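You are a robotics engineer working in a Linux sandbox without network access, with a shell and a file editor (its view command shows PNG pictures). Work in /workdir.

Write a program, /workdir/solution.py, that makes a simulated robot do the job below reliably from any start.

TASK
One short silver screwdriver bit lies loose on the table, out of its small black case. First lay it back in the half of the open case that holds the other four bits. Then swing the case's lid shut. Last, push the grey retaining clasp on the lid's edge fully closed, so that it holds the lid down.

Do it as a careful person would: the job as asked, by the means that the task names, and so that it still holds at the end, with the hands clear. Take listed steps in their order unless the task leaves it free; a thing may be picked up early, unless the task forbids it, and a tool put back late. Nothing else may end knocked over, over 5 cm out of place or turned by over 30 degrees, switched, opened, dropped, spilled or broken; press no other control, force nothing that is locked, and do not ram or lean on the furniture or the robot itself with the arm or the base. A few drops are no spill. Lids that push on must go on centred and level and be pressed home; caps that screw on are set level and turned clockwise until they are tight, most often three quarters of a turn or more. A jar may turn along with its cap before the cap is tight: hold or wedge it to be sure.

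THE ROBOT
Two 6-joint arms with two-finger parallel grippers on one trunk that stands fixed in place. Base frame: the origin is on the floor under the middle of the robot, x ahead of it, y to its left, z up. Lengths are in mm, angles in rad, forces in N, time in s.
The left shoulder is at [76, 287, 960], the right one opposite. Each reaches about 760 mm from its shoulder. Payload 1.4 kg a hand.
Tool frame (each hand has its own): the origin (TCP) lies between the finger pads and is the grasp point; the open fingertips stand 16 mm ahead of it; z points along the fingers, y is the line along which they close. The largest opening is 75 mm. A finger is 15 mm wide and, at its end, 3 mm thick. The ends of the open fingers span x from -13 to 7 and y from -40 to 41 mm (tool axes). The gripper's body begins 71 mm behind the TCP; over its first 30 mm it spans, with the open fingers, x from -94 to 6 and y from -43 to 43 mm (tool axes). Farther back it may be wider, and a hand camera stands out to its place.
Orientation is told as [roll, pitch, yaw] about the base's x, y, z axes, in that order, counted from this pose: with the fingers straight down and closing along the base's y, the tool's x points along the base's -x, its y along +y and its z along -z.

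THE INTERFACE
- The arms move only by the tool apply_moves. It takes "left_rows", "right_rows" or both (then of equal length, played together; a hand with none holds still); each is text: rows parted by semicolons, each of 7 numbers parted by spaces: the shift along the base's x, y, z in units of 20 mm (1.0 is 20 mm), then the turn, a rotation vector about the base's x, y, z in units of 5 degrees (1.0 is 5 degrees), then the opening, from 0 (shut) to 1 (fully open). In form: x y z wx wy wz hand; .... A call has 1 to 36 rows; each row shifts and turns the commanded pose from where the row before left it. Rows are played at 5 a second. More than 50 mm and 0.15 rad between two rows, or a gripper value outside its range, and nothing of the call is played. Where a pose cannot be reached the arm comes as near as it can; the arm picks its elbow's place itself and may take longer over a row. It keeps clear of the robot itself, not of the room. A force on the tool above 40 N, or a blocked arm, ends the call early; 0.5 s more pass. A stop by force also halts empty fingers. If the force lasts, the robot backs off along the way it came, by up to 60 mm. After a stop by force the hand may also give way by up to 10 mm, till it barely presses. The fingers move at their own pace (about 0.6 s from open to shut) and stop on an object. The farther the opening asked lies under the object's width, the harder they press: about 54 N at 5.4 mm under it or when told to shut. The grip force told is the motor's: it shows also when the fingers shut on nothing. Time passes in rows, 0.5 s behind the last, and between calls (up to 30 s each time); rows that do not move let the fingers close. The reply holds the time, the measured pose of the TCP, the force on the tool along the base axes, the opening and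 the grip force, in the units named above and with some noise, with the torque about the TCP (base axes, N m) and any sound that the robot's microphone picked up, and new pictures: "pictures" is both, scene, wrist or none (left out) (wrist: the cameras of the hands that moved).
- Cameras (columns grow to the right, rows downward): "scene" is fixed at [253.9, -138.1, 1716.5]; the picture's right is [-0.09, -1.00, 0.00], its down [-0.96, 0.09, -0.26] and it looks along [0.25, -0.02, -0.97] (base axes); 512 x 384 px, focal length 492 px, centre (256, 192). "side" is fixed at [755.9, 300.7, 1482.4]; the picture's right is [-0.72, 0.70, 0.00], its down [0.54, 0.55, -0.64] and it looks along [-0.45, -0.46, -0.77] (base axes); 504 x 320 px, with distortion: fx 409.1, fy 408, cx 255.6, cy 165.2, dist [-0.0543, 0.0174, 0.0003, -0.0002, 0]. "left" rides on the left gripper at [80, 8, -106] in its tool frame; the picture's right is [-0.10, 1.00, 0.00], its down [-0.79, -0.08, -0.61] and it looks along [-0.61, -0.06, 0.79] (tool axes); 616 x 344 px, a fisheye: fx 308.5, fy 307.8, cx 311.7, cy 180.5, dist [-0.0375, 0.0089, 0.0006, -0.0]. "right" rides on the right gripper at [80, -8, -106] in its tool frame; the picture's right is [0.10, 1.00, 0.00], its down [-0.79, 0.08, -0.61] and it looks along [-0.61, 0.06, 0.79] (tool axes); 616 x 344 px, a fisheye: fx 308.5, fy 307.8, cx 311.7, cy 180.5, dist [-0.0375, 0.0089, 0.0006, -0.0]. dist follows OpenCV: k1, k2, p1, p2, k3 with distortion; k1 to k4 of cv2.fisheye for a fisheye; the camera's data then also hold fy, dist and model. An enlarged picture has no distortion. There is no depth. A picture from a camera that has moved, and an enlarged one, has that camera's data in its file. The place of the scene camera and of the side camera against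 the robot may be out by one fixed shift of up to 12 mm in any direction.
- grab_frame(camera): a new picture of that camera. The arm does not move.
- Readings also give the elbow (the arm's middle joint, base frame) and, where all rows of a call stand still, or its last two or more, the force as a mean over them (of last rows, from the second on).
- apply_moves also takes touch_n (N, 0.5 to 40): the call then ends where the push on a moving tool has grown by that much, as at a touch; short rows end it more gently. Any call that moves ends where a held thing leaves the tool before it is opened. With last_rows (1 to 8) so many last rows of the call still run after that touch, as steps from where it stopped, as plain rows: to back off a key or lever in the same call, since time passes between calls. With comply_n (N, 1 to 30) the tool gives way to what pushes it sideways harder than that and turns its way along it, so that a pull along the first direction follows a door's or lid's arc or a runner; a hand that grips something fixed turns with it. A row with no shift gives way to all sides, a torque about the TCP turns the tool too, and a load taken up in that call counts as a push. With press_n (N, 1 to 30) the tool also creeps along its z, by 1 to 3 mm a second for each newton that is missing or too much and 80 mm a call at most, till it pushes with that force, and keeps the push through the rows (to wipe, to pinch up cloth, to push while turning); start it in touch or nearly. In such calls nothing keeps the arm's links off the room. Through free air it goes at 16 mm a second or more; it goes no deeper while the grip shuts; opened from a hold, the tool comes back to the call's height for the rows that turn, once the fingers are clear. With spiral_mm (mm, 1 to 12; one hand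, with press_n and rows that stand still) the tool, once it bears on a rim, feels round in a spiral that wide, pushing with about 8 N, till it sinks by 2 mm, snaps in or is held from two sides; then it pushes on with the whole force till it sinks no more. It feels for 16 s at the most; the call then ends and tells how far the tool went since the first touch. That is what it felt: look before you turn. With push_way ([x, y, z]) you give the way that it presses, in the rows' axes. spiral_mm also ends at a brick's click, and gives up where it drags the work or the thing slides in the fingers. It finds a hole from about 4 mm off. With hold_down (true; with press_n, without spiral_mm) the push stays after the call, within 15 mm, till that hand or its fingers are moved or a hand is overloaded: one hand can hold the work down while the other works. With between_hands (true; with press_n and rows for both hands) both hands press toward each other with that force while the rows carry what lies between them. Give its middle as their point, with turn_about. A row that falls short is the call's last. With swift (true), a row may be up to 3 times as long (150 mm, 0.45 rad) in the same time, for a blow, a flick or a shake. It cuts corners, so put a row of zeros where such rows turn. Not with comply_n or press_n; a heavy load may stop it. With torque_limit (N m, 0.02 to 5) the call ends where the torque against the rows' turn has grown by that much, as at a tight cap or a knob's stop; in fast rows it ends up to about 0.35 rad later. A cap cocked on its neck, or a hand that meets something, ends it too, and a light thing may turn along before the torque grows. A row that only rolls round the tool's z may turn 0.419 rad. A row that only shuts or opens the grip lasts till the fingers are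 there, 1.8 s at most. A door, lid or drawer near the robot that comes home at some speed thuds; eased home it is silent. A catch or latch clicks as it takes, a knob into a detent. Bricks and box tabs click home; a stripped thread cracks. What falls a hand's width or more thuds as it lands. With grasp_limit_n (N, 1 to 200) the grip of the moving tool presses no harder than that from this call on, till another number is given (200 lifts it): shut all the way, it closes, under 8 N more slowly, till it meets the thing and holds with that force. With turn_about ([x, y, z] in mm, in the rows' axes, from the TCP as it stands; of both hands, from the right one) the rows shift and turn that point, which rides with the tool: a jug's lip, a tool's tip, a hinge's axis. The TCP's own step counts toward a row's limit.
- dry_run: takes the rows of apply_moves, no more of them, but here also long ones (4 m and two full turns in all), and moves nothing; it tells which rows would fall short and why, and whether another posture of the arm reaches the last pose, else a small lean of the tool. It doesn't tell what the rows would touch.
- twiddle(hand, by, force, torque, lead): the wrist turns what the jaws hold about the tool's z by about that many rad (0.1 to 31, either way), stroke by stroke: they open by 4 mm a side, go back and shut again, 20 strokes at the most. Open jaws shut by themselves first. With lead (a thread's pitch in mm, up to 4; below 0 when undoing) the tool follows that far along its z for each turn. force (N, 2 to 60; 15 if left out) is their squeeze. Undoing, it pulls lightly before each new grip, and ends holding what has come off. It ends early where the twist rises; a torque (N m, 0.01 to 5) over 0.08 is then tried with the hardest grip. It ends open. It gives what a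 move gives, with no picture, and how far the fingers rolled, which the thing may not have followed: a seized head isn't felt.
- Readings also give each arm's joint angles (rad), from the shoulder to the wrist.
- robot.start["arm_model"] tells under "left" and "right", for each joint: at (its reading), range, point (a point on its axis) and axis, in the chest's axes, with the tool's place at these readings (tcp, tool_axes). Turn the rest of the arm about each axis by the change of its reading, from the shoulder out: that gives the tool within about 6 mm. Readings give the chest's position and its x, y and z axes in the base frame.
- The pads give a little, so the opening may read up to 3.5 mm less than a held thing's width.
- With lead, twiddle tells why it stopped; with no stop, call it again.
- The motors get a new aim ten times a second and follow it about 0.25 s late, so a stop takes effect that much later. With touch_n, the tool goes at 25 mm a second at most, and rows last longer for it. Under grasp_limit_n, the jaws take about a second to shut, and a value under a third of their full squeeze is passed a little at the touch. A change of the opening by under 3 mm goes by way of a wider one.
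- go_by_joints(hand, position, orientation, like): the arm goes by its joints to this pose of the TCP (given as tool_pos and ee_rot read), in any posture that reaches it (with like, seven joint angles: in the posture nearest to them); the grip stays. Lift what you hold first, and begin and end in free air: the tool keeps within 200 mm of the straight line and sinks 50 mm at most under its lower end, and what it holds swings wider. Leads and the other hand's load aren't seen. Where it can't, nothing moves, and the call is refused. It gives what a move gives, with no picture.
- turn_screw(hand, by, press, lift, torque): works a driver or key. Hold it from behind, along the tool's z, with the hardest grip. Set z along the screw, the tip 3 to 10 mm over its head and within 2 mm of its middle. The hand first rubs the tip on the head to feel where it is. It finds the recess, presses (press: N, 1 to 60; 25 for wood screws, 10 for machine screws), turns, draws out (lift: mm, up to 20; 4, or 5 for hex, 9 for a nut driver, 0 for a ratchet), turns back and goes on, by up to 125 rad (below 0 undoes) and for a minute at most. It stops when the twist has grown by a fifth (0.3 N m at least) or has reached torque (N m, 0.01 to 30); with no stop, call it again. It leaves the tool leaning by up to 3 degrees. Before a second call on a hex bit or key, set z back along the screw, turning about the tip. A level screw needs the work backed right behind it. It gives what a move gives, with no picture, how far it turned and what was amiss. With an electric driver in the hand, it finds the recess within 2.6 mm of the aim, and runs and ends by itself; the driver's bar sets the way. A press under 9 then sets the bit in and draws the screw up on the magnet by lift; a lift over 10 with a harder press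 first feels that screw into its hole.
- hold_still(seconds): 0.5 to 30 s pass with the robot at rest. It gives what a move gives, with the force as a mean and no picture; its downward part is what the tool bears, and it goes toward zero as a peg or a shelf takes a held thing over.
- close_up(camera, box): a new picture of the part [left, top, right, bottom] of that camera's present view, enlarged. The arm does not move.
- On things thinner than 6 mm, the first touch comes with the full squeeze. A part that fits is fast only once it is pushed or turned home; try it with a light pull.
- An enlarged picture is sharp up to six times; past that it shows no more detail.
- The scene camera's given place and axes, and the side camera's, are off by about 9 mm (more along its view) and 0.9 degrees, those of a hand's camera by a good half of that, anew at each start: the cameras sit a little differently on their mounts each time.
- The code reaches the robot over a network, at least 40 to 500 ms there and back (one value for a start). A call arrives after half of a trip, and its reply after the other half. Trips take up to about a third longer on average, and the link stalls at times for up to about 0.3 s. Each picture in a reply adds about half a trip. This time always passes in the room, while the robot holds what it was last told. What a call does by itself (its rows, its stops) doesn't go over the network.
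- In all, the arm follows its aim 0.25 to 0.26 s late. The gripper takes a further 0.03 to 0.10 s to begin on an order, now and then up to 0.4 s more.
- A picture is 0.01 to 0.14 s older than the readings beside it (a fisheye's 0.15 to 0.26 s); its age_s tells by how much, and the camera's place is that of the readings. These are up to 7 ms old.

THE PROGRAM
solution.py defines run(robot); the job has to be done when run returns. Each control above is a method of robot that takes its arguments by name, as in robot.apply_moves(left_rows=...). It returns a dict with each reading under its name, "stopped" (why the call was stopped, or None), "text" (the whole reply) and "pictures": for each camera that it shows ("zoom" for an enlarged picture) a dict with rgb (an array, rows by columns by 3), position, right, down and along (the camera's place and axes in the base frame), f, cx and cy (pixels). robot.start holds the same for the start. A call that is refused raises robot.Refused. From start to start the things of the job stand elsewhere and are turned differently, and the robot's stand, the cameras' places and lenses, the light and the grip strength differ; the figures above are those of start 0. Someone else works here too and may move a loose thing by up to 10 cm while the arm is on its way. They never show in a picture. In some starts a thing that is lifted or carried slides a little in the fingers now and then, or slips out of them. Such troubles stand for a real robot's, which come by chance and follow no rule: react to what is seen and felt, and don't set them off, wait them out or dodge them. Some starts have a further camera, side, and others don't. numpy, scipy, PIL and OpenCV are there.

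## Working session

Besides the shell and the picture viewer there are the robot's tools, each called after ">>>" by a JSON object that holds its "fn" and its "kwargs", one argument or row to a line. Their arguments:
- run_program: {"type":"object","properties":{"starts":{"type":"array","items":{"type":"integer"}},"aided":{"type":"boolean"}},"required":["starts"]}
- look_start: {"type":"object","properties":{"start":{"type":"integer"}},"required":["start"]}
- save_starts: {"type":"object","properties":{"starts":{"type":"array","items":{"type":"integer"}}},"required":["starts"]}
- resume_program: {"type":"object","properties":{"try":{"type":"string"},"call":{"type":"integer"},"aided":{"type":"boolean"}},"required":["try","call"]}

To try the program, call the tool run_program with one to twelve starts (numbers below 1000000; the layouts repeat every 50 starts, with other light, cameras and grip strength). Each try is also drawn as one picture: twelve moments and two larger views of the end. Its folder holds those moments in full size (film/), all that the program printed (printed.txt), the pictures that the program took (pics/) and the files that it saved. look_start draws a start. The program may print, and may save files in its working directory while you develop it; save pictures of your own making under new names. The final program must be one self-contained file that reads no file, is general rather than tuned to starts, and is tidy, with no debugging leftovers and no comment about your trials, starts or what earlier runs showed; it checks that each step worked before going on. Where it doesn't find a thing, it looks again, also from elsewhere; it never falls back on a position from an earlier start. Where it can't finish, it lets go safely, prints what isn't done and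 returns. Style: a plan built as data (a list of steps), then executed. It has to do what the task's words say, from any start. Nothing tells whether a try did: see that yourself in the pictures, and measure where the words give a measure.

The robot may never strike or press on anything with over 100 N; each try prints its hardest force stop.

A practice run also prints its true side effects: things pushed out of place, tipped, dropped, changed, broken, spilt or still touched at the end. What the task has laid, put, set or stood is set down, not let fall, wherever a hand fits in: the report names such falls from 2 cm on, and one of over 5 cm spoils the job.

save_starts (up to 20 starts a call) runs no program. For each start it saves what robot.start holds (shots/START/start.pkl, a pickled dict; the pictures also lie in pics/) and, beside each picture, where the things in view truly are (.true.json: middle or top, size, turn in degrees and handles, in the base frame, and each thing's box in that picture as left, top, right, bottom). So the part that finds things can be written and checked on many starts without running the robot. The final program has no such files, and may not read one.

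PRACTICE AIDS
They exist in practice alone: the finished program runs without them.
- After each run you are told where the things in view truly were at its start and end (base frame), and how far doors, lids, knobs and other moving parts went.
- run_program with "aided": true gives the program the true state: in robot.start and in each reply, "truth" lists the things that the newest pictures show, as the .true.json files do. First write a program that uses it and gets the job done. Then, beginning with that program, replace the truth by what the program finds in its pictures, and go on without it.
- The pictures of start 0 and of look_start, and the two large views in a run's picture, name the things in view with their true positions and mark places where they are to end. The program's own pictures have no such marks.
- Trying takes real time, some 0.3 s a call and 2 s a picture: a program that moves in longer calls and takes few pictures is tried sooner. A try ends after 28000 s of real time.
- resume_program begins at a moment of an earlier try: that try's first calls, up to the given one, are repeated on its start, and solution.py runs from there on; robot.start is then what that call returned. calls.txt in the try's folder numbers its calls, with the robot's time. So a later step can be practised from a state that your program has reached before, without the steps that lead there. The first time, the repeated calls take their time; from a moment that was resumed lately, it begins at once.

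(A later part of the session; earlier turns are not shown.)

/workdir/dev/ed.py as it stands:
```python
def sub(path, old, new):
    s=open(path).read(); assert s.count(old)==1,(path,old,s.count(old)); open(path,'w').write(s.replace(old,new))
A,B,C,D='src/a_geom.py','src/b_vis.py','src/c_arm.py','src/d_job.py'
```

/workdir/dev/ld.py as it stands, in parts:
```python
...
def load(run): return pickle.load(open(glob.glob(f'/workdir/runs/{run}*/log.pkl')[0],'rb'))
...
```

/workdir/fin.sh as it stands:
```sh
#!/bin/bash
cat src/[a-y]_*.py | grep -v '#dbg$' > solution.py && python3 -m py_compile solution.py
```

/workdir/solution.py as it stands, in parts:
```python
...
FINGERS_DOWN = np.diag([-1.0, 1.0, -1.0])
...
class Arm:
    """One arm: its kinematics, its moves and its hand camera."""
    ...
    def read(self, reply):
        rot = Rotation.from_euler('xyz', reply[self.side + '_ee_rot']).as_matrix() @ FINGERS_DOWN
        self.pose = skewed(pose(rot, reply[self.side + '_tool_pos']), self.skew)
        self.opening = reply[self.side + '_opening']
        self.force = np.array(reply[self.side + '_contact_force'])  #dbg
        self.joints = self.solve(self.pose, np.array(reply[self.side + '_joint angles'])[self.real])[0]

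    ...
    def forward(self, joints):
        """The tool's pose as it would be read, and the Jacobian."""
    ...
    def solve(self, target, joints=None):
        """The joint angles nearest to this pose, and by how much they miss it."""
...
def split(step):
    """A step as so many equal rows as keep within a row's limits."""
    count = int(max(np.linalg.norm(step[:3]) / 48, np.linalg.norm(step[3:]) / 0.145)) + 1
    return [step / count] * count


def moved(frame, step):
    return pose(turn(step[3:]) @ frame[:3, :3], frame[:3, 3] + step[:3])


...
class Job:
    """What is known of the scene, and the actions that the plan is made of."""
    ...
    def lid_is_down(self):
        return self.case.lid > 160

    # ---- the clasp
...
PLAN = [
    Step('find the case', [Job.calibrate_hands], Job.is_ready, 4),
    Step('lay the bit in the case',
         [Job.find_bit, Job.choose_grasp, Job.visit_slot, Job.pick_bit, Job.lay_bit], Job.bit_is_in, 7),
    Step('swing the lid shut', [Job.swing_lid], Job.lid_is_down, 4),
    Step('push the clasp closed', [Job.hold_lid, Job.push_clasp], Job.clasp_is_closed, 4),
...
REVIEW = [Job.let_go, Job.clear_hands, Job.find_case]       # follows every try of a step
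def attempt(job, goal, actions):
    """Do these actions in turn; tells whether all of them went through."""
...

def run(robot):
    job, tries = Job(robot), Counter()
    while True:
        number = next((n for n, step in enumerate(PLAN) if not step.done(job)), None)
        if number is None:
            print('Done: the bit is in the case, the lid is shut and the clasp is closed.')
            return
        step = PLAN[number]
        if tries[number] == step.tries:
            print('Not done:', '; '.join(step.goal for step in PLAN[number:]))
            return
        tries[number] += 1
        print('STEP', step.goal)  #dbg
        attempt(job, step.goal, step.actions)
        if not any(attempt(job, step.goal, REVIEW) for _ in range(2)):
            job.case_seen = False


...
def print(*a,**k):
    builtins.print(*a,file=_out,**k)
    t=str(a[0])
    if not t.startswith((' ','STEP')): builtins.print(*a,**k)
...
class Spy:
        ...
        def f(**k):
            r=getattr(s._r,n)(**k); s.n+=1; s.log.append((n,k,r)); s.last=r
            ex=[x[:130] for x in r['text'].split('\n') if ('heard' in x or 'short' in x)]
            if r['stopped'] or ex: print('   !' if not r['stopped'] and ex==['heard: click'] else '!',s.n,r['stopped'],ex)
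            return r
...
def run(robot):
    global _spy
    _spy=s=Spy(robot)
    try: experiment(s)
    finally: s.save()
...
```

```bash
cd /workdir && cp /tmp/src_025/*.py src/ && ./fin.sh && cat > dev/t47.py <<'E'
import pickle,sys,traceback,io,contextlib,time
import numpy as np
G={}; exec(open('solution.py').read(),G); globals().update({k:v for k,v in G.items() if not k.startswith('__')})
class Refused(Exception): pass
class Fake:
    Refused=Refused
    def __init__(s,log,N,mode):
        s.log,s.N,s.mode,s.n,s.start=log,N,mode,0,log[0][2]; s.last=dict(s.start); s.rng=np.random.default_rng(0)
        s.kin={k:Arm(s,k) for k in ('left','right')}
        if N<0: s.start=dict(s.start,pictures={k:s.spoil(p) for k,p in s.start['pictures'].items()})
    def spoil(s,p):
        sh=p['rgb'].shape
        im={'black':np.zeros(sh),'white':np.full(sh,255),'tan':np.ones(sh)*(190,150,105)+s.rng.normal(0,4,sh),'noise':s.rng.uniform(0,255,sh)}[s.mode]
        return dict(p,rgb=im.clip(0,255).astype('uint8'))
    def call(s,name,k):
        s.n+=1
        if s.n>3000: raise SystemExit('endless')
        if s.n<=s.N:
            nm,a,r=s.log[s.n]; assert nm==name,(s.n,nm,name)
            if nm=='apply_moves': s.last=r
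            return r
        if name=='apply_moves':
            side=list(k)[0].split('_')[0]; A=s.kin[side]; A.read(s.last)
            rows=np.array([[float(v) for v in x.split()] for x in k[side+'_rows'].split(';')]); P=A.pose
            if not np.isfinite(rows).all(): raise Refused('nan')
            for r in rows: P=moved(P,np.r_[r[:3]*20,np.radians(r[3:6]*5)])
            q=A.solve(P,A.joints)[0]; P=A.forward(q)[0]; full=np.zeros(7); full[A.real]=q
            op=rows[-1,6]*75; held=3<s.last[side+'_opening']<8 and op<3
            s.last=dict(s.last,**{side+'_tool_pos':P[:3,3],side+'_ee_rot':Rotation.from_matrix(P[:3,:3]@FINGERS_DOWN).as_euler('xyz'),side+'_joint angles':full,side+'_opening':5.7 if held else op},stopped=None,text='')
            return s.last
        cam=k['camera']; p=s.log[0][2]['pictures'][cam]
        if name=='grab_frame': return {'pictures':{cam:s.spoil(p)}}
        z=[r for nm,a,r in s.log if nm=='close_up' and a['camera']==cam] or [{'pictures':{'zoom':p}}]
        return {'pictures':{'zoom':s.spoil(z[0]['pictures']['zoom'])}}
    def __getattr__(s,name): return lambda **k:s.call(name,k)
log=pickle.load(open(f'runs/{sys.argv[1]}/log.pkl','rb'))
for spec in sys.argv[2:]:
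    N,mode=spec.split(':'); f=Fake(log,int(N),mode); out=io.StringIO(); t=time.time()
    try:
        with contextlib.redirect_stdout(out): run(f)
        L=out.getvalue().splitlines(); print(spec,f.n,'calls %.0fs'%(time.time()-t),'|',L[0][:90],'|',L[-1],'| open',[round(float(f.last[k+'_opening'])) for k in ('left','right')],'z',[round(f.last[k+'_tool_pos'][2]) for k in ('left','right')],flush=True)
    except BaseException: print(spec,'CRASH',traceback.format_exc()[-700:],flush=True)
E
(timeout 560 python3 dev/t47.py 025_start143 -1:black -1:tan 4:noise 12:white 28:tan > /tmp/f1.txt 2>&1 &) ; timeout 560 python3 dev/t47.py 025_start143 33:black 40:noise 60:tan 80:white 92:black > /tmp/f2.txt 2>&1; sleep 5; cat /tmp/f1.txt /tmp/f2.txt
```

```text
-1:black 149 calls 37s | find the case: the right camera does not show its fingertips | Not done: find the case; lay the bit in the case; swing the lid shut; push the clasp closed | open [55, 55] z [900, 905]
-1:tan 149 calls 32s | find the case: the right camera does not show its fingertips | Not done: find the case; lay the bit in the case; swing the lid shut; push the clasp closed | open [55, 55] z [900, 905]
4:noise 180 calls 48s | find the case: the case was not found | Not done: find the case; lay the bit in the case; swing the lid shut; push the clasp closed | open [55, 55] z [902, 905]
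12:white 190 calls 89s | lay the bit in the case: the hand does not see the bit where it should be | Not done: find the case; lay the bit in the case; swing the lid shut; push the clasp closed | open [55, 55] z [903, 901]
28:tan 218 calls 90s | lay the bit in the case: the right hand does not see the case where it should be | Not done: find the case; lay the bit in the case; swing the lid shut; push the clasp closed | open [55, 55] z [902, 904]
33:black 219 calls 121s | lay the bit in the case: the right hand does not see the case where it should be | Not done: find the case; lay the bit in the case; swing the lid shut; push the clasp closed | open [55, 55] z [902, 902]
40:noise 346 calls 249s | lay the bit in the case: the case was not found | Not done: find the case; lay the bit in the case; swing the lid shut; push the clasp closed | open [55, 55] z [902, 902]
60:tan 248 calls 113s | swing the lid shut: the lid did not tip over | Not done: find the case; lay the bit in the case; swing the lid shut; push the clasp closed | open [55, 55] z [896, 907]
```

```bash
cd /workdir && python3 - <<'E'
exec(open('dev/ed.py').read())
s=open(D).read(); i=s.index('def run(robot):')
s=s[:i]+'''def run(robot):
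    job, tries = Job(robot), Counter()
    while pending := [step for step in PLAN if not step.done(job)]:
        step = pending[0]
        if tries[step.goal] == step.tries:
            print('Not done:', '; '.join(step.goal for step in pending))
            return
        tries[step.goal] += 1
        print('STEP', step.goal)  #dbg
        attempt(job, step.goal, step.actions)
        if not any(attempt(job, step.goal, REVIEW) for _ in range(2)):
            job.case_seen = False
    print('Done: the bit is in the case, the lid is shut and the clasp is closed.')
'''
open(D,'w').write(s)
sub(D,"        return self.case.lid > 160\n","        return self.case is not None and self.case.lid > 160\n")
E
./fin.sh; cp -r src /tmp/src_030; (timeout 500 python3 dev/t47.py 025_start143 -1:black 80:white 999:tan > /tmp/f1.txt 2>&1 &) ; timeout 500 python3 dev/t47.py 025_start143 92:black 70:tan > /tmp/f2.txt 2>&1; sleep 20; cat /tmp/f1.txt /tmp/f2.txt; grep -n 'dbg\|tr(\|truth\|open(' solution.py; tail -45 solution.py
```

```text
-1:black 149 calls 20s | find the case: the right camera does not show its fingertips | Not done: find the case; lay the bit in the case; swing the lid shut; push the clasp closed | open [55, 55] z [900, 905]
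80:white 262 calls 85s | push the clasp closed: the right hand does not see the case where it should be | Not done: find the case; push the clasp closed | open [55, 55] z [904, 900]
999:tan 99 calls 13s | Done: the bit is in the case, the lid is shut and the clasp is closed. | Done: the bit is in the case, the lid is shut and the clasp is closed. | open [55, 55] z [910, 910]
92:black 273 calls 87s | push the clasp closed: the right hand does not see the case where it should be | Not done: find the case; push the clasp closed | open [55, 55] z [904, 901]
70:tan 249 calls 99s | swing the lid shut: the case was not found | Not done: find the case; swing the lid shut; push the clasp closed | open [55, 55] z [904, 901]
370:    layers = {name: cv2.remap(cv2.GaussianBlur(getattr(view, name) * view.free, (0, 0), 0.4 * fine),
        arm.move(arm.at_case((22, -60, 14), rot), 8)
        arm.move(arm.at_case((10, -75, 45), rot))
        arm.case.clasp = 85
        self.see_case(arm)
        self.latched |= arm.case.clasp > 86

    def clasp_is_closed(self):
        return self.latched and self.case.clasp > 60


Step = namedtuple('Step', 'goal actions done tries')

PLAN = [
    Step('find the case', [Job.calibrate_hands], Job.is_ready, 4),
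    Step('lay the bit in the case',
         [Job.find_bit, Job.choose_grasp, Job.visit_slot, Job.pick_bit, Job.lay_bit], Job.bit_is_in, 7),
    Step('swing the lid shut', [Job.swing_lid], Job.lid_is_down, 4),
    Step('push the clasp closed', [Job.hold_lid, Job.push_clasp], Job.clasp_is_closed, 4),
]
REVIEW = [Job.let_go, Job.clear_hands, Job.find_case]       # follows every try of a step


def attempt(job, goal, actions):
    """Do these actions in turn; tells whether all of them went through."""
    try:
        for action in actions:
            action(job)
    except (Trouble, job.robot.Refused) as trouble:
        print(f'{goal}: {trouble}')
        return False
    return True


def run(robot):
    job, tries = Job(robot), Counter()
    while pending := [step for step in PLAN if not step.done(job)]:
        step = pending[0]
        if tries[step.goal] == step.tries:
            print('Not done:', '; '.join(step.goal for step in pending))
            return
        tries[step.goal] += 1
        attempt(job, step.goal, step.actions)
        if not any(attempt(job, step.goal, REVIEW) for _ in range(2)):
            job.case_seen = False
    print('Done: the bit is in the case, the lid is shut and the clasp is closed.')
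```

```bash
cd /workdir && cp solution.py /tmp/final_030.py && md5sum solution.py
```

```text
92cc825f87bcc229bcff092c95c42fd0  solution.py
```

>>> {"fn": "run_program", "kwargs": {
  "starts": [152,153,154,155,156,157,158,159,160,161,162,163]
}}

```text
start 152: the program ran to its end; ended at 205 s after 128 calls; force stops 0; side effects: none; picture: runs/030_start152/film.png
truly, at the start (base frame, mm): narrow slotted bit middle [471.0, -227.0, 803.0], turned 137.0 degrees; bit case top [550.0, 0.0, 803.0], turned -90.0 degrees; bit case lid middle [550.0, 69.0, 805.0], turned to -0.0 degrees (shut 180.0, open 0.0); bit case clasp middle [550.0, 114.0, 815.0], turned to -0.0 degrees (shut 90.0, open 0.0); small cross-head bit middle [535.0, 0.0, 807.0], turned -90.0 degrees; wide slotted bit middle [550.0, 0.0, 807.0], turned -90.0 degrees; bit case middle [550.0, -2.0, 809.0], turned -90.0 degrees; large cross-head bit middle [565.0, 0.0, 807.0], turned -90.0 degrees; hex bit middle [580.0, 0.0, 807.0], turned -90.0 degrees
truly, at the end (base frame, mm): narrow slotted bit middle [516.0, 2.0, 807.0], turned -90.0 degrees; bit case top [544.0, 1.0, 803.0], turned -90.0 degrees; bit case lid middle [544.0, 1.0, 831.0], turned to 180.0 degrees (shut 180.0, open 0.0); bit case clasp middle [544.0, -34.0, 810.0], turned to 90.0 degrees (shut 90.0, open 0.0); sanding block middle [680.0, 460.0, 815.0], turned -10.0 degrees; ash test board middle [740.0, 320.0, 821.0], turned 0.0 degrees; guitar tone knob middle [720.0, -283.0, 853.0], turned to 150.0 degrees (shut 0.0, open 300.0); guitar volume knob middle [748.0, -299.0, 853.0], turned to 0.0 degrees (shut 0.0, open 300.0); small cross-head bit middle [529.0, 1.0, 807.0], turned -90.0 degrees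; wide slotted bit middle [545.0, 1.0, 807.0], turned -90.0 degrees; bit case middle [544.0, -1.0, 809.0], turned -90.0 degrees; large cross-head bit middle [560.0, 1.0, 807.0], turned -90.0 degrees; hex bit middle [575.0, 1.0, 807.0], turned -90.0 degrees; yellow felt pad middle [770.0, 540.0, 823.0], turned -90.0 degrees
truly, parts that move: bit case lid turns from 180 (shut) to 0 (open) degrees: -0 at the start, -0 to 180 on the way, 180 at the end; bit case clasp turns from 90 (shut) to 0 (open) degrees: -0 at the start, -0 to 90 on the way, 90 at the end; guitar tone knob turns from 0 (shut) to 300 (open) degrees: 150 at the start, 150 to 150 on the way, 150 at the end; guitar volume knob turns from 0 (shut) to 300 (open) degrees: 0 at the start, 0 to 0 on the way, 0 at the end; pickup selector switch turns from -28 (shut) to 28 (open) degrees: -28 at the start, -28 to -28 on the way, -28 at the end; neck pickup slides from -3 (shut) to 2 (open) mm: -0 at the start, -0 to -0 on the way, -0 at the end
Done: the bit is in the case, the lid is shut and the clasp is closed.

start 153: the program ran to its end; ended at 175 s after 99 calls; force stops 0; side effects: none; picture: runs/030_start153/film.png
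truly, at the start (base frame, mm): narrow slotted bit middle [519.0, -207.0, 803.0], turned -56.0 degrees; bit case top [500.0, 50.0, 803.0], turned -90.0 degrees; bit case lid middle [500.0, 119.0, 805.0], turned to -0.0 degrees (shut 180.0, open 0.0); bit case clasp middle [500.0, 164.0, 815.0], turned to -0.0 degrees (shut 90.0, open 0.0); small cross-head bit middle [485.0, 50.0, 807.0], turned -90.0 degrees; wide slotted bit middle [500.0, 50.0, 807.0], turned -90.0 degrees; bit case middle [500.0, 48.0, 809.0], turned -90.0 degrees; large cross-head bit middle [515.0, 50.0, 807.0], turned -90.0 degrees; hex bit middle [530.0, 50.0, 807.0], turned -90.0 degrees
truly, at the end (base frame, mm): narrow slotted bit middle [473.0, 49.0, 807.0], turned 91.0 degrees; bit case top [500.0, 50.0, 803.0], turned -90.0 degrees; bit case lid middle [500.0, 50.0, 831.0], turned to 180.0 degrees (shut 180.0, open 0.0); bit case clasp middle [501.0, 16.0, 810.0], turned to 90.0 degrees (shut 90.0, open 0.0); sanding block middle [630.0, 510.0, 815.0], turned -10.0 degrees; ash test board middle [690.0, 370.0, 821.0], turned 0.0 degrees; small cross-head bit middle [485.0, 50.0, 807.0], turned -90.0 degrees; wide slotted bit middle [500.0, 50.0, 807.0], turned -90.0 degrees; bit case middle [500.0, 48.0, 809.0], turned -90.0 degrees; guitar tone knob middle [670.0, -233.0, 853.0], turned to 150.0 degrees (shut 0.0, open 300.0); large cross-head bit middle [515.0, 50.0, 807.0], turned -90.0 degrees; hex bit middle [530.0, 51.0, 807.0], turned -89.0 degrees; guitar volume knob middle [698.0, -249.0, 853.0], turned to 0.0 degrees (shut 0.0, open 300.0); pickup selector switch middle [727.0, -263.0, 858.0], turned to -28.0 degrees (shut -28.0, open 28.0); yellow felt pad middle [720.0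, 590.0, 823.0], turned -90.0 degrees; large screwdriver middle [820.0, -468.0, 817.0], turned 24.0 degrees
truly, parts that move: bit case lid turns from 180 (shut) to 0 (open) degrees: -0 at the start, -0 to 180 on the way, 180 at the end; bit case clasp turns from 90 (shut) to 0 (open) degrees: -0 at the start, -0 to 90.2 on the way, 90 at the end; guitar tone knob turns from 0 (shut) to 300 (open) degrees: 150 at the start, 150 to 150 on the way, 150 at the end; guitar volume knob turns from 0 (shut) to 300 (open) degrees: 0 at the start, 0 to 0 on the way, 0 at the end; pickup selector switch turns from -28 (shut) to 28 (open) degrees: -28 at the start, -28 to -28 on the way, -28 at the end; neck pickup slides from -3 (shut) to 2 (open) mm: -0 at the start, -0 to -0 on the way, -0 at the end
Done: the bit is in the case, the lid is shut and the clasp is closed.

start 154: the program ran to its end; ended at 202 s after 111 calls; force stops 0; side effects: none; picture: runs/030_start154/film.png
truly, at the start (base frame, mm): narrow slotted bit middle [518.0, -181.0, 803.0], turned 147.0 degrees; bit case top [500.0, 0.0, 803.0], turned -90.0 degrees; bit case lid middle [500.0, 69.0, 805.0], turned to -0.0 degrees (shut 180.0, open 0.0); bit case clasp middle [500.0, 114.0, 815.0], turned to -0.0 degrees (shut 90.0, open 0.0); small cross-head bit middle [485.0, 0.0, 807.0], turned -90.0 degrees; wide slotted bit middle [500.0, 0.0, 807.0], turned -90.0 degrees; bit case middle [500.0, -2.0, 809.0], turned -90.0 degrees; large cross-head bit middle [515.0, 0.0, 807.0], turned -90.0 degrees; hex bit middle [530.0, 0.0, 807.0], turned -90.0 degrees
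truly, at the end (base frame, mm): narrow slotted bit middle [472.0, -3.0, 807.0], turned -89.0 degrees; bit case top [501.0, -2.0, 803.0], turned -89.0 degrees; bit case lid middle [501.0, -2.0, 831.0], turned to 180.0 degrees (shut 180.0, open 0.0); bit case clasp middle [501.0, -37.0, 810.0], turned to 90.0 degrees (shut 90.0, open 0.0); sanding block middle [630.0, 460.0, 815.0], turned -10.0 degrees; ash test board middle [690.0, 320.0, 821.0], turned 0.0 degrees; guitar tone knob middle [670.0, -283.0, 853.0], turned to 150.0 degrees (shut 0.0, open 300.0); guitar volume knob middle [698.0, -299.0, 853.0], turned to 0.0 degrees (shut 0.0, open 300.0); pickup selector switch middle [727.0, -313.0, 858.0], turned to -28.0 degrees (shut -28.0, open 28.0); small cross-head bit middle [486.0, -2.0, 807.0], turned -89.0 degrees; yellow felt pad middle [720.0, 540.0, 823.0], turned -90.0 degrees; wide slotted bit middle [501.0, -2.0, 807.0], turned -89.0 degrees; bit case middle [501.0, -4.0, 809.0], turned -89.0 degrees; large cross-head bit middle [516.0, -2.0, 807.0], turned -89.0 degrees; hex bit middle [531.0, -2.0, 807.0], turned -89.0 degrees; large screwdriver middle [820.0, -518.0, 817.0], turned 24.0 degrees
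truly, parts that move: bit case lid turns from 180 (shut) to 0 (open) degrees: -0 at the start, -0 to 180 on the way, 180 at the end; bit case clasp turns from 90 (shut) to 0 (open) degrees: -0 at the start, -0 to 90.2 on the way, 90 at the end; guitar tone knob turns from 0 (shut) to 300 (open) degrees: 150 at the start, 150 to 150 on the way, 150 at the end; guitar volume knob turns from 0 (shut) to 300 (open) degrees: 0 at the start, 0 to 0 on the way, 0 at the end; pickup selector switch turns from -28 (shut) to 28 (open) degrees: -28 at the start, -28 to -28 on the way, -28 at the end
lay the bit in the case: the hand does not see the bit where it should be
Done: the bit is in the case, the lid is shut and the clasp is closed.

start 155: the program ran to its end; ended at 182 s after 111 calls; force stops 0; side effects: none; picture: runs/030_start155/film.png
truly, at the start (base frame, mm): narrow slotted bit middle [399.0, -45.0, 803.0], turned -53.0 degrees; bit case top [500.0, 50.0, 803.0], turned -90.0 degrees; bit case lid middle [500.0, 119.0, 805.0], turned to -0.0 degrees (shut 180.0, open 0.0); bit case clasp middle [500.0, 164.0, 815.0], turned to -0.0 degrees (shut 90.0, open 0.0); small cross-head bit middle [485.0, 50.0, 807.0], turned -90.0 degrees; wide slotted bit middle [500.0, 50.0, 807.0], turned -90.0 degrees; bit case middle [500.0, 48.0, 809.0], turned -90.0 degrees; large cross-head bit middle [515.0, 50.0, 807.0], turned -90.0 degrees; hex bit middle [530.0, 50.0, 807.0], turned -90.0 degrees; ash test board middle [690.0, 370.0, 821.0], turned 0.0 degrees
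truly, at the end (base frame, mm): narrow slotted bit middle [470.0, 49.0, 807.0], turned -89.0 degrees; bit case top [500.0, 51.0, 803.0], turned -90.0 degrees; bit case lid middle [500.0, 51.0, 831.0], turned to 180.0 degrees (shut 180.0, open 0.0); bit case clasp middle [501.0, 17.0, 810.0], turned to 90.0 degrees (shut 90.0, open 0.0); sanding block middle [630.0, 510.0, 815.0], turned -10.0 degrees; ash test board middle [690.0, 370.0, 821.0], turned 0.0 degrees; small cross-head bit middle [485.0, 51.0, 807.0], turned -90.0 degrees; wide slotted bit middle [500.0, 51.0, 807.0], turned -90.0 degrees; bit case middle [500.0, 50.0, 809.0], turned -90.0 degrees; guitar tone knob middle [670.0, -233.0, 853.0], turned to 150.0 degrees (shut 0.0, open 300.0); large cross-head bit middle [515.0, 51.0, 807.0], turned -90.0 degrees; hex bit middle [530.0, 51.0, 807.0], turned -90.0 degrees; guitar volume knob middle [698.0, -249.0, 853.0], turned to 0.0 degrees (shut 0.0, open 300.0); pickup selector switch middle [728.0, -263.0, 858.0], turned to -28.0 degrees (shut -28.0, open 28.0); yellow felt pad middle [720.0, 590.0, 823.0], turned -90.0 degrees; large screwdriver middle [820.0, -468.0, 817.0], turned 24.0 degrees
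truly, parts that move: bit case lid turns from 180 (shut) to 0 (open) degrees: -0 at the start, -0 to 180 on the way, 180 at the end; bit case clasp turns from 90 (shut) to 0 (open) degrees: -0 at the start, -0 to 90 on the way, 90 at the end; guitar tone knob turns from 0 (shut) to 300 (open) degrees: 150 at the start, 150 to 150 on the way, 150 at the end; guitar volume knob turns from 0 (shut) to 300 (open) degrees: 0 at the start, 0 to 0 on the way, 0 at the end; pickup selector switch turns from -28 (shut) to 28 (open) degrees: -28 at the start, -28 to -28 on the way, -28 at the end
Done: the bit is in the case, the lid is shut and the clasp is closed.

start 156: the program ran to its end; ended at 168 s after 111 calls; force stops 0; side effects: none; picture: runs/030_start156/film.png
truly, at the start (base frame, mm): narrow slotted bit middle [330.0, -171.0, 803.0], turned 178.0 degrees; bit case top [450.0, 50.0, 803.0], turned -90.0 degrees; bit case lid middle [450.0, 119.0, 805.0], turned to -0.0 degrees (shut 180.0, open 0.0); bit case clasp middle [450.0, 164.0, 815.0], turned to -0.0 degrees (shut 90.0, open 0.0); small cross-head bit middle [435.0, 50.0, 807.0], turned -90.0 degrees; bit case middle [450.0, 48.0, 809.0], turned -90.0 degrees; wide slotted bit middle [450.0, 50.0, 807.0], turned -90.0 degrees; large cross-head bit middle [465.0, 50.0, 807.0], turned -90.0 degrees; hex bit middle [480.0, 50.0, 807.0], turned -90.0 degrees; ash test board middle [640.0, 370.0, 821.0], turned 0.0 degrees; sanding block middle [580.0, 510.0, 815.0], turned -10.0 degrees; guitar tone knob middle [620.0, -233.0, 853.0], turned to 150.0 degrees (shut 0.0, open 300.0); guitar volume knob middle [648.0, -249.0, 853.0], turned to 0.0 degrees (shut 0.0, open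 300.0)
truly, at the end (base frame, mm): narrow slotted bit middle [418.0, 51.0, 807.0], turned -90.0 degrees; bit case top [450.0, 53.0, 803.0], turned -89.0 degrees; bit case lid middle [450.0, 53.0, 831.0], turned to 180.0 degrees (shut 180.0, open 0.0); bit case clasp middle [450.0, 18.0, 810.0], turned to 90.0 degrees (shut 90.0, open 0.0); sanding block middle [580.0, 510.0, 815.0], turned -10.0 degrees; ash test board middle [640.0, 370.0, 821.0], turned 0.0 degrees; guitar tone knob middle [620.0, -233.0, 853.0], turned to 150.0 degrees (shut 0.0, open 300.0); guitar volume knob middle [648.0, -249.0, 853.0], turned to 0.0 degrees (shut 0.0, open 300.0); small cross-head bit middle [435.0, 53.0, 807.0], turned -89.0 degrees; wide slotted bit middle [450.0, 53.0, 807.0], turned -89.0 degrees; large cross-head bit middle [465.0, 53.0, 807.0], turned -89.0 degrees; bit case middle [450.0, 51.0, 809.0], turned -89.0 degrees; hex bit middle [480.0, 54.0, 807.0], turned -89.0 degrees; pickup selector switch middle [678.0, -263.0, 858.0], turned to -28.0 degrees (shut -28.0, open 28.0); large screwdriver middle [770.0, -468.0, 817.0], turned 24.0 degrees; yellow felt pad middle [670.0, 590.0, 823.0], turned -90.0 degrees
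truly, parts that move: bit case lid turns from 180 (shut) to 0 (open) degrees: -0 at the start, -0 to 180 on the way, 180 at the end; bit case clasp turns from 90 (shut) to 0 (open) degrees: -0 at the start, -0 to 90.2 on the way, 90 at the end; guitar tone knob turns from 0 (shut) to 300 (open) degrees: 150 at the start, 150 to 150 on the way, 150 at the end; guitar volume knob turns from 0 (shut) to 300 (open) degrees: 0 at the start, 0 to 0 on the way, 0 at the end; pickup selector switch turns from -28 (shut) to 28 (open) degrees: -28 at the start, -28 to -28 on the way, -28 at the end
Done: the bit is in the case, the lid is shut and the clasp is closed.

start 157: the program ran to its end; ended at 156 s after 97 calls; force stops 0; side effects: none; picture: runs/030_start157/film.png
truly, at the start (base frame, mm): narrow slotted bit middle [410.0, -292.0, 803.0], turned -160.0 degrees; bit case top [450.0, -50.0, 803.0], turned -90.0 degrees; bit case lid middle [450.0, 19.0, 805.0], turned to -0.0 degrees (shut 180.0, open 0.0); bit case clasp middle [450.0, 64.0, 815.0], turned to -0.0 degrees (shut 90.0, open 0.0); small cross-head bit middle [435.0, -50.0, 807.0], turned -90.0 degrees; wide slotted bit middle [450.0, -50.0, 807.0], turned -90.0 degrees; bit case middle [450.0, -52.0, 809.0], turned -90.0 degrees; large cross-head bit middle [465.0, -50.0, 807.0], turned -90.0 degrees; hex bit middle [480.0, -50.0, 807.0], turned -90.0 degrees; guitar tone knob middle [620.0, -333.0, 853.0], turned to 150.0 degrees (shut 0.0, open 300.0); guitar volume knob middle [648.0, -349.0, 853.0], turned to 0.0 degrees (shut 0.0, open 300.0)
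truly, at the end (base frame, mm): narrow slotted bit middle [421.0, -54.0, 807.0], turned -88.0 degrees; bit case top [450.0, -52.0, 803.0], turned -87.0 degrees; bit case lid middle [450.0, -52.0, 831.0], turned to 180.0 degrees (shut 180.0, open 0.0); bit case clasp middle [451.0, -86.0, 810.0], turned to 90.0 degrees (shut 90.0, open 0.0); sanding block middle [580.0, 410.0, 815.0], turned -10.0 degrees; guitar tone knob middle [620.0, -333.0, 853.0], turned to 150.0 degrees (shut 0.0, open 300.0); guitar volume knob middle [648.0, -349.0, 853.0], turned to 0.0 degrees (shut 0.0, open 300.0); ash test board middle [640.0, 270.0, 821.0], turned 0.0 degrees; pickup selector switch middle [677.0, -363.0, 858.0], turned to -28.0 degrees (shut -28.0, open 28.0); yellow felt pad middle [670.0, 490.0, 823.0], turned -90.0 degrees; bit case middle [450.0, -53.0, 809.0], turned -87.0 degrees; small cross-head bit middle [435.0, -52.0, 807.0], turned -87.0 degrees; wide slotted bit middle [450.0, -52.0, 807.0], turned -87.0 degrees; large cross-head bit middle [465.0, -51.0, 807.0], turned -87.0 degrees; white felt pad middle [750.0, 400.0, 823.0], turned -90.0 degrees; hex bit middle [480.0, -50.0, 807.0], turned -87.0 degrees
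truly, parts that move: bit case lid turns from 180 (shut) to 0 (open) degrees: -0 at the start, -0 to 180 on the way, 180 at the end; bit case clasp turns from 90 (shut) to 0 (open) degrees: -0 at the start, -0 to 90.4 on the way, 90 at the end; guitar tone knob turns from 0 (shut) to 300 (open) degrees: 150 at the start, 150 to 150 on the way, 150 at the end; guitar volume knob turns from 0 (shut) to 300 (open) degrees: 0 at the start, 0 to 0 on the way, 0 at the end; pickup selector switch turns from -28 (shut) to 28 (open) degrees: -28 at the start, -28 to -28 on the way, -28 at the end
Done: the bit is in the case, the lid is shut and the clasp is closed.

start 158: the program ran to its end; ended at 204 s after 103 calls; force stops 0; side effects: none; picture: runs/030_start158/film.png
truly, at the start (base frame, mm): narrow slotted bit middle [444.0, -60.0, 803.0], turned -16.0 degrees; bit case top [500.0, 0.0, 803.0], turned -90.0 degrees; bit case lid middle [500.0, 69.0, 805.0], turned to -0.0 degrees (shut 180.0, open 0.0); bit case clasp middle [500.0, 114.0, 815.0], turned to -0.0 degrees (shut 90.0, open 0.0); small cross-head bit middle [485.0, 0.0, 807.0], turned -90.0 degrees; wide slotted bit middle [500.0, 0.0, 807.0], turned -90.0 degrees; bit case middle [500.0, -2.0, 809.0], turned -90.0 degrees; large cross-head bit middle [515.0, 0.0, 807.0], turned -90.0 degrees; hex bit middle [530.0, 0.0, 807.0], turned -90.0 degrees; guitar tone knob middle [670.0, -283.0, 853.0], turned to 150.0 degrees (shut 0.0, open 300.0)
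truly, at the end (base frame, mm): narrow slotted bit middle [469.0, 0.0, 807.0], turned 90.0 degrees; bit case top [499.0, 1.0, 803.0], turned -90.0 degrees; bit case lid middle [499.0, 1.0, 831.0], turned to 180.0 degrees (shut 180.0, open 0.0); bit case clasp middle [499.0, -34.0, 810.0], turned to 90.0 degrees (shut 90.0, open 0.0); sanding block middle [630.0, 460.0, 815.0], turned -10.0 degrees; ash test board middle [690.0, 320.0, 821.0], turned 0.0 degrees; guitar tone knob middle [670.0, -283.0, 853.0], turned to 150.0 degrees (shut 0.0, open 300.0); guitar volume knob middle [698.0, -299.0, 853.0], turned to 0.0 degrees (shut 0.0, open 300.0); small cross-head bit middle [484.0, 1.0, 807.0], turned -90.0 degrees; yellow felt pad middle [720.0, 540.0, 823.0], turned -90.0 degrees; wide slotted bit middle [499.0, 1.0, 807.0], turned -90.0 degrees; bit case middle [499.0, -1.0, 809.0], turned -90.0 degrees; large cross-head bit middle [514.0, 1.0, 807.0], turned -90.0 degrees; hex bit middle [529.0, 1.0, 807.0], turned -90.0 degrees; large screwdriver middle [820.0, -518.0, 817.0], turned 24.0 degrees; white felt pad middle [800.0, 450.0, 823.0], turned -90.0 degrees
truly, parts that move: bit case lid turns from 180 (shut) to 0 (open) degrees: -0 at the start, -0 to 180 on the way, 180 at the end; bit case clasp turns from 90 (shut) to 0 (open) degrees: -0 at the start, -0 to 90.2 on the way, 90 at the end; guitar tone knob turns from 0 (shut) to 300 (open) degrees: 150 at the start, 150 to 150 on the way, 150 at the end; guitar volume knob turns from 0 (shut) to 300 (open) degrees: 0 at the start, 0 to 0 on the way, 0 at the end; pickup selector switch turns from -28 (shut) to 28 (open) degrees: -28 at the start, -28 to -28 on the way, -28 at the end; neck pickup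 slides from -3 (shut) to 2 (open) mm: -0 at the start, -0 to -0 on the way, -0 at the end
Done: the bit is in the case, the lid is shut and the clasp is closed.

start 159: the program ran to its end; ended at 174 s after 100 calls; force stops 0; side effects: none; picture: runs/030_start159/film.png
truly, at the start (base frame, mm): narrow slotted bit middle [524.0, -110.0, 803.0], turned 23.0 degrees; bit case top [500.0, 50.0, 803.0], turned -90.0 degrees; bit case lid middle [500.0, 119.0, 805.0], turned to -0.0 degrees (shut 180.0, open 0.0); bit case clasp middle [500.0, 164.0, 815.0], turned to -0.0 degrees (shut 90.0, open 0.0); small cross-head bit middle [485.0, 50.0, 807.0], turned -90.0 degrees; wide slotted bit middle [500.0, 50.0, 807.0], turned -90.0 degrees; bit case middle [500.0, 48.0, 809.0], turned -90.0 degrees; large cross-head bit middle [515.0, 50.0, 807.0], turned -90.0 degrees; hex bit middle [530.0, 50.0, 807.0], turned -90.0 degrees
truly, at the end (base frame, mm): narrow slotted bit middle [467.0, 52.0, 807.0], turned 91.0 degrees; bit case top [500.0, 53.0, 803.0], turned -89.0 degrees; bit case lid middle [500.0, 53.0, 831.0], turned to 180.0 degrees (shut 180.0, open 0.0); bit case clasp middle [500.0, 18.0, 810.0], turned to 90.0 degrees (shut 90.0, open 0.0); sanding block middle [630.0, 510.0, 815.0], turned -10.0 degrees; ash test board middle [690.0, 370.0, 821.0], turned 0.0 degrees; small cross-head bit middle [485.0, 52.0, 807.0], turned -89.0 degrees; wide slotted bit middle [500.0, 52.0, 807.0], turned -89.0 degrees; bit case middle [500.0, 51.0, 809.0], turned -89.0 degrees; large cross-head bit middle [515.0, 53.0, 807.0], turned -89.0 degrees; guitar tone knob middle [670.0, -233.0, 853.0], turned to 150.0 degrees (shut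 0.0, open 300.0); hex bit middle [530.0, 53.0, 807.0], turned -89.0 degrees; guitar volume knob middle [698.0, -249.0, 853.0], turned to 0.0 degrees (shut 0.0, open 300.0); pickup selector switch middle [727.0, -263.0, 858.0], turned to -28.0 degrees (shut -28.0, open 28.0); yellow felt pad middle [720.0, 590.0, 823.0], turned -90.0 degrees; large screwdriver middle [820.0, -468.0, 817.0], turned 24.0 degrees
truly, parts that move: bit case lid turns from 180 (shut) to 0 (open) degrees: -0 at the start, -0 to 180 on the way, 180 at the end; bit case clasp turns from 90 (shut) to 0 (open) degrees: -0 at the start, -0 to 90.1 on the way, 90 at the end; guitar tone knob turns from 0 (shut) to 300 (open) degrees: 150 at the start, 150 to 150 on the way, 150 at the end; guitar volume knob turns from 0 (shut) to 300 (open) degrees: 0 at the start, 0 to 0 on the way, 0 at the end; pickup selector switch turns from -28 (shut) to 28 (open) degrees: -28 at the start, -28 to -28 on the way, -28 at the end
Done: the bit is in the case, the lid is shut and the clasp is closed.

start 160: the program ran to its end; ended at 181 s after 111 calls; force stops 0; side effects: none; picture: runs/030_start160/film.png
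truly, at the start (base frame, mm): narrow slotted bit middle [403.0, -123.0, 803.0], turned -112.0 degrees; bit case top [550.0, -50.0, 803.0], turned -90.0 degrees; bit case lid middle [550.0, 19.0, 805.0], turned to -0.0 degrees (shut 180.0, open 0.0); bit case clasp middle [550.0, 64.0, 815.0], turned to -0.0 degrees (shut 90.0, open 0.0); small cross-head bit middle [535.0, -50.0, 807.0], turned -90.0 degrees; wide slotted bit middle [550.0, -50.0, 807.0], turned -90.0 degrees; bit case middle [550.0, -52.0, 809.0], turned -90.0 degrees; large cross-head bit middle [565.0, -50.0, 807.0], turned -90.0 degrees; hex bit middle [580.0, -50.0, 807.0], turned -90.0 degrees
truly, at the end (base frame, mm): narrow slotted bit middle [522.0, -53.0, 807.0], turned -88.0 degrees; bit case top [551.0, -52.0, 803.0], turned -88.0 degrees; bit case lid middle [551.0, -52.0, 831.0], turned to 180.0 degrees (shut 180.0, open 0.0); bit case clasp middle [552.0, -87.0, 810.0], turned to 90.0 degrees (shut 90.0, open 0.0); sanding block middle [680.0, 410.0, 815.0], turned -10.0 degrees; guitar tone knob middle [720.0, -333.0, 853.0], turned to 150.0 degrees (shut 0.0, open 300.0); ash test board middle [740.0, 270.0, 821.0], turned 0.0 degrees; guitar volume knob middle [748.0, -349.0, 853.0], turned to 0.0 degrees (shut 0.0, open 300.0); small cross-head bit middle [536.0, -53.0, 807.0], turned -88.0 degrees; bit case middle [551.0, -54.0, 809.0], turned -88.0 degrees; wide slotted bit middle [551.0, -52.0, 807.0], turned -88.0 degrees; yellow felt pad middle [770.0, 490.0, 823.0], turned -90.0 degrees; large cross-head bit middle [566.0, -52.0, 807.0], turned -88.0 degrees; hex bit middle [581.0, -52.0, 807.0], turned -88.0 degrees
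truly, parts that move: bit case lid turns from 180 (shut) to 0 (open) degrees: -0 at the start, -0 to 180 on the way, 180 at the end; bit case clasp turns from 90 (shut) to 0 (open) degrees: -0 at the start, -0 to 90.2 on the way, 90 at the end; guitar tone knob turns from 0 (shut) to 300 (open) degrees: 150 at the start, 150 to 150 on the way, 150 at the end; guitar volume knob turns from 0 (shut) to 300 (open) degrees: 0 at the start, 0 to 0 on the way, 0 at the end; pickup selector switch turns from -28 (shut) to 28 (open) degrees: -28 at the start, -28 to -28 on the way, -28 at the end; neck pickup slides from -3 (shut) to 2 (open) mm: -0 at the start, -0 to -0 on the way, -0 at the end
Done: the bit is in the case, the lid is shut and the clasp is closed.

start 161: the program ran to its end; ended at 240 s after 121 calls; force stops 0; side effects: none; picture: runs/030_start161/film.png
truly, at the start (base frame, mm): narrow slotted bit middle [423.0, -214.0, 803.0], turned -95.0 degrees; bit case top [500.0, 0.0, 803.0], turned -90.0 degrees; bit case lid middle [500.0, 69.0, 805.0], turned to -0.0 degrees (shut 180.0, open 0.0); bit case clasp middle [500.0, 114.0, 815.0], turned to -0.0 degrees (shut 90.0, open 0.0); small cross-head bit middle [485.0, 0.0, 807.0], turned -90.0 degrees; wide slotted bit middle [500.0, 0.0, 807.0], turned -90.0 degrees; bit case middle [500.0, -2.0, 809.0], turned -90.0 degrees; large cross-head bit middle [515.0, 0.0, 807.0], turned -90.0 degrees; hex bit middle [530.0, 0.0, 807.0], turned -90.0 degrees
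truly, at the end (base frame, mm): narrow slotted bit middle [473.0, 3.0, 807.0], turned -89.0 degrees; bit case top [500.0, 2.0, 803.0], turned -89.0 degrees; bit case lid middle [500.0, 2.0, 831.0], turned to 180.0 degrees (shut 180.0, open 0.0); bit case clasp middle [500.0, -33.0, 810.0], turned to 90.0 degrees (shut 90.0, open 0.0); sanding block middle [630.0, 460.0, 815.0], turned -10.0 degrees; ash test board middle [690.0, 320.0, 821.0], turned 0.0 degrees; guitar tone knob middle [670.0, -283.0, 853.0], turned to 150.0 degrees (shut 0.0, open 300.0); guitar volume knob middle [698.0, -299.0, 853.0], turned to 0.0 degrees (shut 0.0, open 300.0); pickup selector switch middle [727.0, -313.0, 858.0], turned to -28.0 degrees (shut -28.0, open 28.0); small cross-head bit middle [485.0, 2.0, 807.0], turned -89.0 degrees; yellow felt pad middle [720.0, 540.0, 823.0], turned -90.0 degrees; wide slotted bit middle [500.0, 2.0, 807.0], turned -89.0 degrees; bit case middle [500.0, 0.0, 809.0], turned -89.0 degrees; large cross-head bit middle [515.0, 2.0, 807.0], turned -89.0 degrees; hex bit middle [530.0, 3.0, 807.0], turned -89.0 degrees; large screwdriver middle [820.0, -518.0, 817.0], turned 24.0 degrees
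truly, parts that move: bit case lid turns from 180 (shut) to 0 (open) degrees: -0 at the start, -0 to 180 on the way, 180 at the end; bit case clasp turns from 90 (shut) to 0 (open) degrees: -0 at the start, -0 to 90.1 on the way, 90 at the end; guitar tone knob turns from 0 (shut) to 300 (open) degrees: 150 at the start, 150 to 150 on the way, 150 at the end; guitar volume knob turns from 0 (shut) to 300 (open) degrees: 0 at the start, 0 to 0 on the way, 0 at the end; pickup selector switch turns from -28 (shut) to 28 (open) degrees: -28 at the start, -28 to -28 on the way, -28 at the end; neck pickup slides from -3 (shut) to 2 (open) mm: -0 at the start, -0 to -0 on the way, -0 at the end
lay the bit in the case: the hand does not see the bit where it should be
Done: the bit is in the case, the lid is shut and the clasp is closed.

start 162: the program ran to its end; ended at 190 s after 98 calls; force stops 0; side effects: none; picture: runs/030_start162/film.png
truly, at the start (base frame, mm): narrow slotted bit middle [409.0, -113.0, 803.0], turned 28.0 degrees; bit case top [550.0, 0.0, 803.0], turned -90.0 degrees; bit case lid middle [550.0, 69.0, 805.0], turned to -0.0 degrees (shut 180.0, open 0.0); bit case clasp middle [550.0, 114.0, 815.0], turned to -0.0 degrees (shut 90.0, open 0.0); small cross-head bit middle [535.0, 0.0, 807.0], turned -90.0 degrees; wide slotted bit middle [550.0, 0.0, 807.0], turned -90.0 degrees; bit case middle [550.0, -2.0, 809.0], turned -90.0 degrees; large cross-head bit middle [565.0, 0.0, 807.0], turned -90.0 degrees; hex bit middle [580.0, 0.0, 807.0], turned -90.0 degrees
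truly, at the end (base frame, mm): narrow slotted bit middle [521.0, -1.0, 807.0], turned 90.0 degrees; bit case top [550.0, 1.0, 803.0], turned -90.0 degrees; bit case lid middle [550.0, 1.0, 831.0], turned to 180.0 degrees (shut 180.0, open 0.0); bit case clasp middle [550.0, -34.0, 810.0], turned to 90.0 degrees (shut 90.0, open 0.0); sanding block middle [680.0, 460.0, 815.0], turned -10.0 degrees; ash test board middle [740.0, 320.0, 821.0], turned 0.0 degrees; guitar tone knob middle [720.0, -283.0, 853.0], turned to 150.0 degrees (shut 0.0, open 300.0); guitar volume knob middle [748.0, -299.0, 853.0], turned to 0.0 degrees (shut 0.0, open 300.0); small cross-head bit middle [535.0, 1.0, 807.0], turned -90.0 degrees; wide slotted bit middle [550.0, 1.0, 807.0], turned -90.0 degrees; bit case middle [550.0, -1.0, 809.0], turned -90.0 degrees; large cross-head bit middle [565.0, 1.0, 807.0], turned -90.0 degrees; pickup selector switch middle [777.0, -313.0, 858.0], turned to -28.0 degrees (shut -28.0, open 28.0); hex bit middle [580.0, 1.0, 807.0], turned -90.0 degrees; yellow felt pad middle [770.0, 540.0, 823.0], turned -90.0 degrees
truly, parts that move: bit case lid turns from 180 (shut) to 0 (open) degrees: -0 at the start, -0 to 180 on the way, 180 at the end; bit case clasp turns from 90 (shut) to 0 (open) degrees: -0 at the start, -0 to 90.1 on the way, 90 at the end; guitar tone knob turns from 0 (shut) to 300 (open) degrees: 150 at the start, 150 to 150 on the way, 150 at the end; guitar volume knob turns from 0 (shut) to 300 (open) degrees: 0 at the start, 0 to 0 on the way, 0 at the end; pickup selector switch turns from -28 (shut) to 28 (open) degrees: -28 at the start, -28 to -28 on the way, -28 at the end
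Done: the bit is in the case, the lid is shut and the clasp is closed.

start 163: the program ran to its end; ended at 193 s after 121 calls; force stops 0; side effects: none; picture: runs/030_start163/film.png
truly, at the start (base frame, mm): narrow slotted bit middle [487.0, -42.0, 803.0], turned -49.0 degrees; bit case top [500.0, 50.0, 803.0], turned -90.0 degrees; bit case lid middle [500.0, 119.0, 805.0], turned to -0.0 degrees (shut 180.0, open 0.0); bit case clasp middle [500.0, 164.0, 815.0], turned to -0.0 degrees (shut 90.0, open 0.0); small cross-head bit middle [485.0, 50.0, 807.0], turned -90.0 degrees; wide slotted bit middle [500.0, 50.0, 807.0], turned -90.0 degrees; bit case middle [500.0, 48.0, 809.0], turned -90.0 degrees; large cross-head bit middle [515.0, 50.0, 807.0], turned -90.0 degrees; hex bit middle [530.0, 50.0, 807.0], turned -90.0 degrees; ash test board middle [690.0, 370.0, 821.0], turned 0.0 degrees; guitar tone knob middle [670.0, -233.0, 853.0], turned to 150.0 degrees (shut 0.0, open 300.0)
truly, at the end (base frame, mm): narrow slotted bit middle [469.0, 54.0, 807.0], turned -89.0 degrees; bit case top [496.0, 51.0, 803.0], turned -89.0 degrees; bit case lid middle [496.0, 51.0, 831.0], turned to 180.0 degrees (shut 180.0, open 0.0); bit case clasp middle [496.0, 16.0, 810.0], turned to 90.0 degrees (shut 90.0, open 0.0); sanding block middle [630.0, 510.0, 815.0], turned -10.0 degrees; ash test board middle [690.0, 370.0, 821.0], turned 0.0 degrees; small cross-head bit middle [481.0, 50.0, 807.0], turned -89.0 degrees; wide slotted bit middle [496.0, 51.0, 807.0], turned -89.0 degrees; bit case middle [496.0, 49.0, 809.0], turned -89.0 degrees; guitar tone knob middle [670.0, -233.0, 853.0], turned to 150.0 degrees (shut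 0.0, open 300.0); large cross-head bit middle [511.0, 51.0, 807.0], turned -89.0 degrees; hex bit middle [526.0, 51.0, 807.0], turned -89.0 degrees; guitar volume knob middle [698.0, -249.0, 853.0], turned to 0.0 degrees (shut 0.0, open 300.0); pickup selector switch middle [728.0, -263.0, 858.0], turned to -28.0 degrees (shut -28.0, open 28.0); yellow felt pad middle [720.0, 590.0, 823.0], turned -90.0 degrees; large screwdriver middle [820.0, -468.0, 817.0], turned 24.0 degrees
truly, parts that move: bit case lid turns from 180 (shut) to 0 (open) degrees: -0 at the start, -0 to 180 on the way, 180 at the end; bit case clasp turns from 90 (shut) to 0 (open) degrees: -0 at the start, -0 to 90.2 on the way, 90 at the end; guitar tone knob turns from 0 (shut) to 300 (open) degrees: 150 at the start, 150 to 150 on the way, 150 at the end; guitar volume knob turns from 0 (shut) to 300 (open) degrees: 0 at the start, 0 to 0 on the way, 0 at the end; pickup selector switch turns from -28 (shut) to 28 (open) degrees: -28 at the start, -28 to -28 on the way, -28 at the end
Done: the bit is in the case, the lid is shut and the clasp is closed.
```

```bash
cd /workdir; for s in 154 161; do ls runs/030_start$s/pics | grep scene.png | head -8 | tr '\n' ' '; echo; done; python3 - <<'E'
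import glob,cv2,numpy as np
rows=[]
for s in (154,161):
    fs=sorted(glob.glob(f'/workdir/runs/030_start{s}/pics/*scene.png'))
    print(fs)
    ims=[cv2.imread(f) for f in (fs[0],fs[-1])]
    for im,f in zip(ims,(fs[0],fs[-1])): cv2.putText(im,f'{s} '+f.split('/')[-1],(4,16),0,.5,(255,255,0),1)
    rows.append(np.hstack(ims))
cv2.imwrite('/workdir/m.png',np.vstack(rows))
E
```

```text
000_scene.png 007_scene.png 009_scene.png 028_scene.png 
000_scene.png 007_scene.png 009_scene.png 028_scene.png 
['/workdir/runs/030_start154/pics/000_scene.png', '/workdir/runs/030_start154/pics/007_scene.png', '/workdir/runs/030_start154/pics/009_scene.png', '/workdir/runs/030_start154/pics/028_scene.png']
['/workdir/runs/030_start161/pics/000_scene.png', '/workdir/runs/030_start161/pics/007_scene.png', '/workdir/runs/030_start161/pics/009_scene.png', '/workdir/runs/030_start161/pics/028_scene.png']
```

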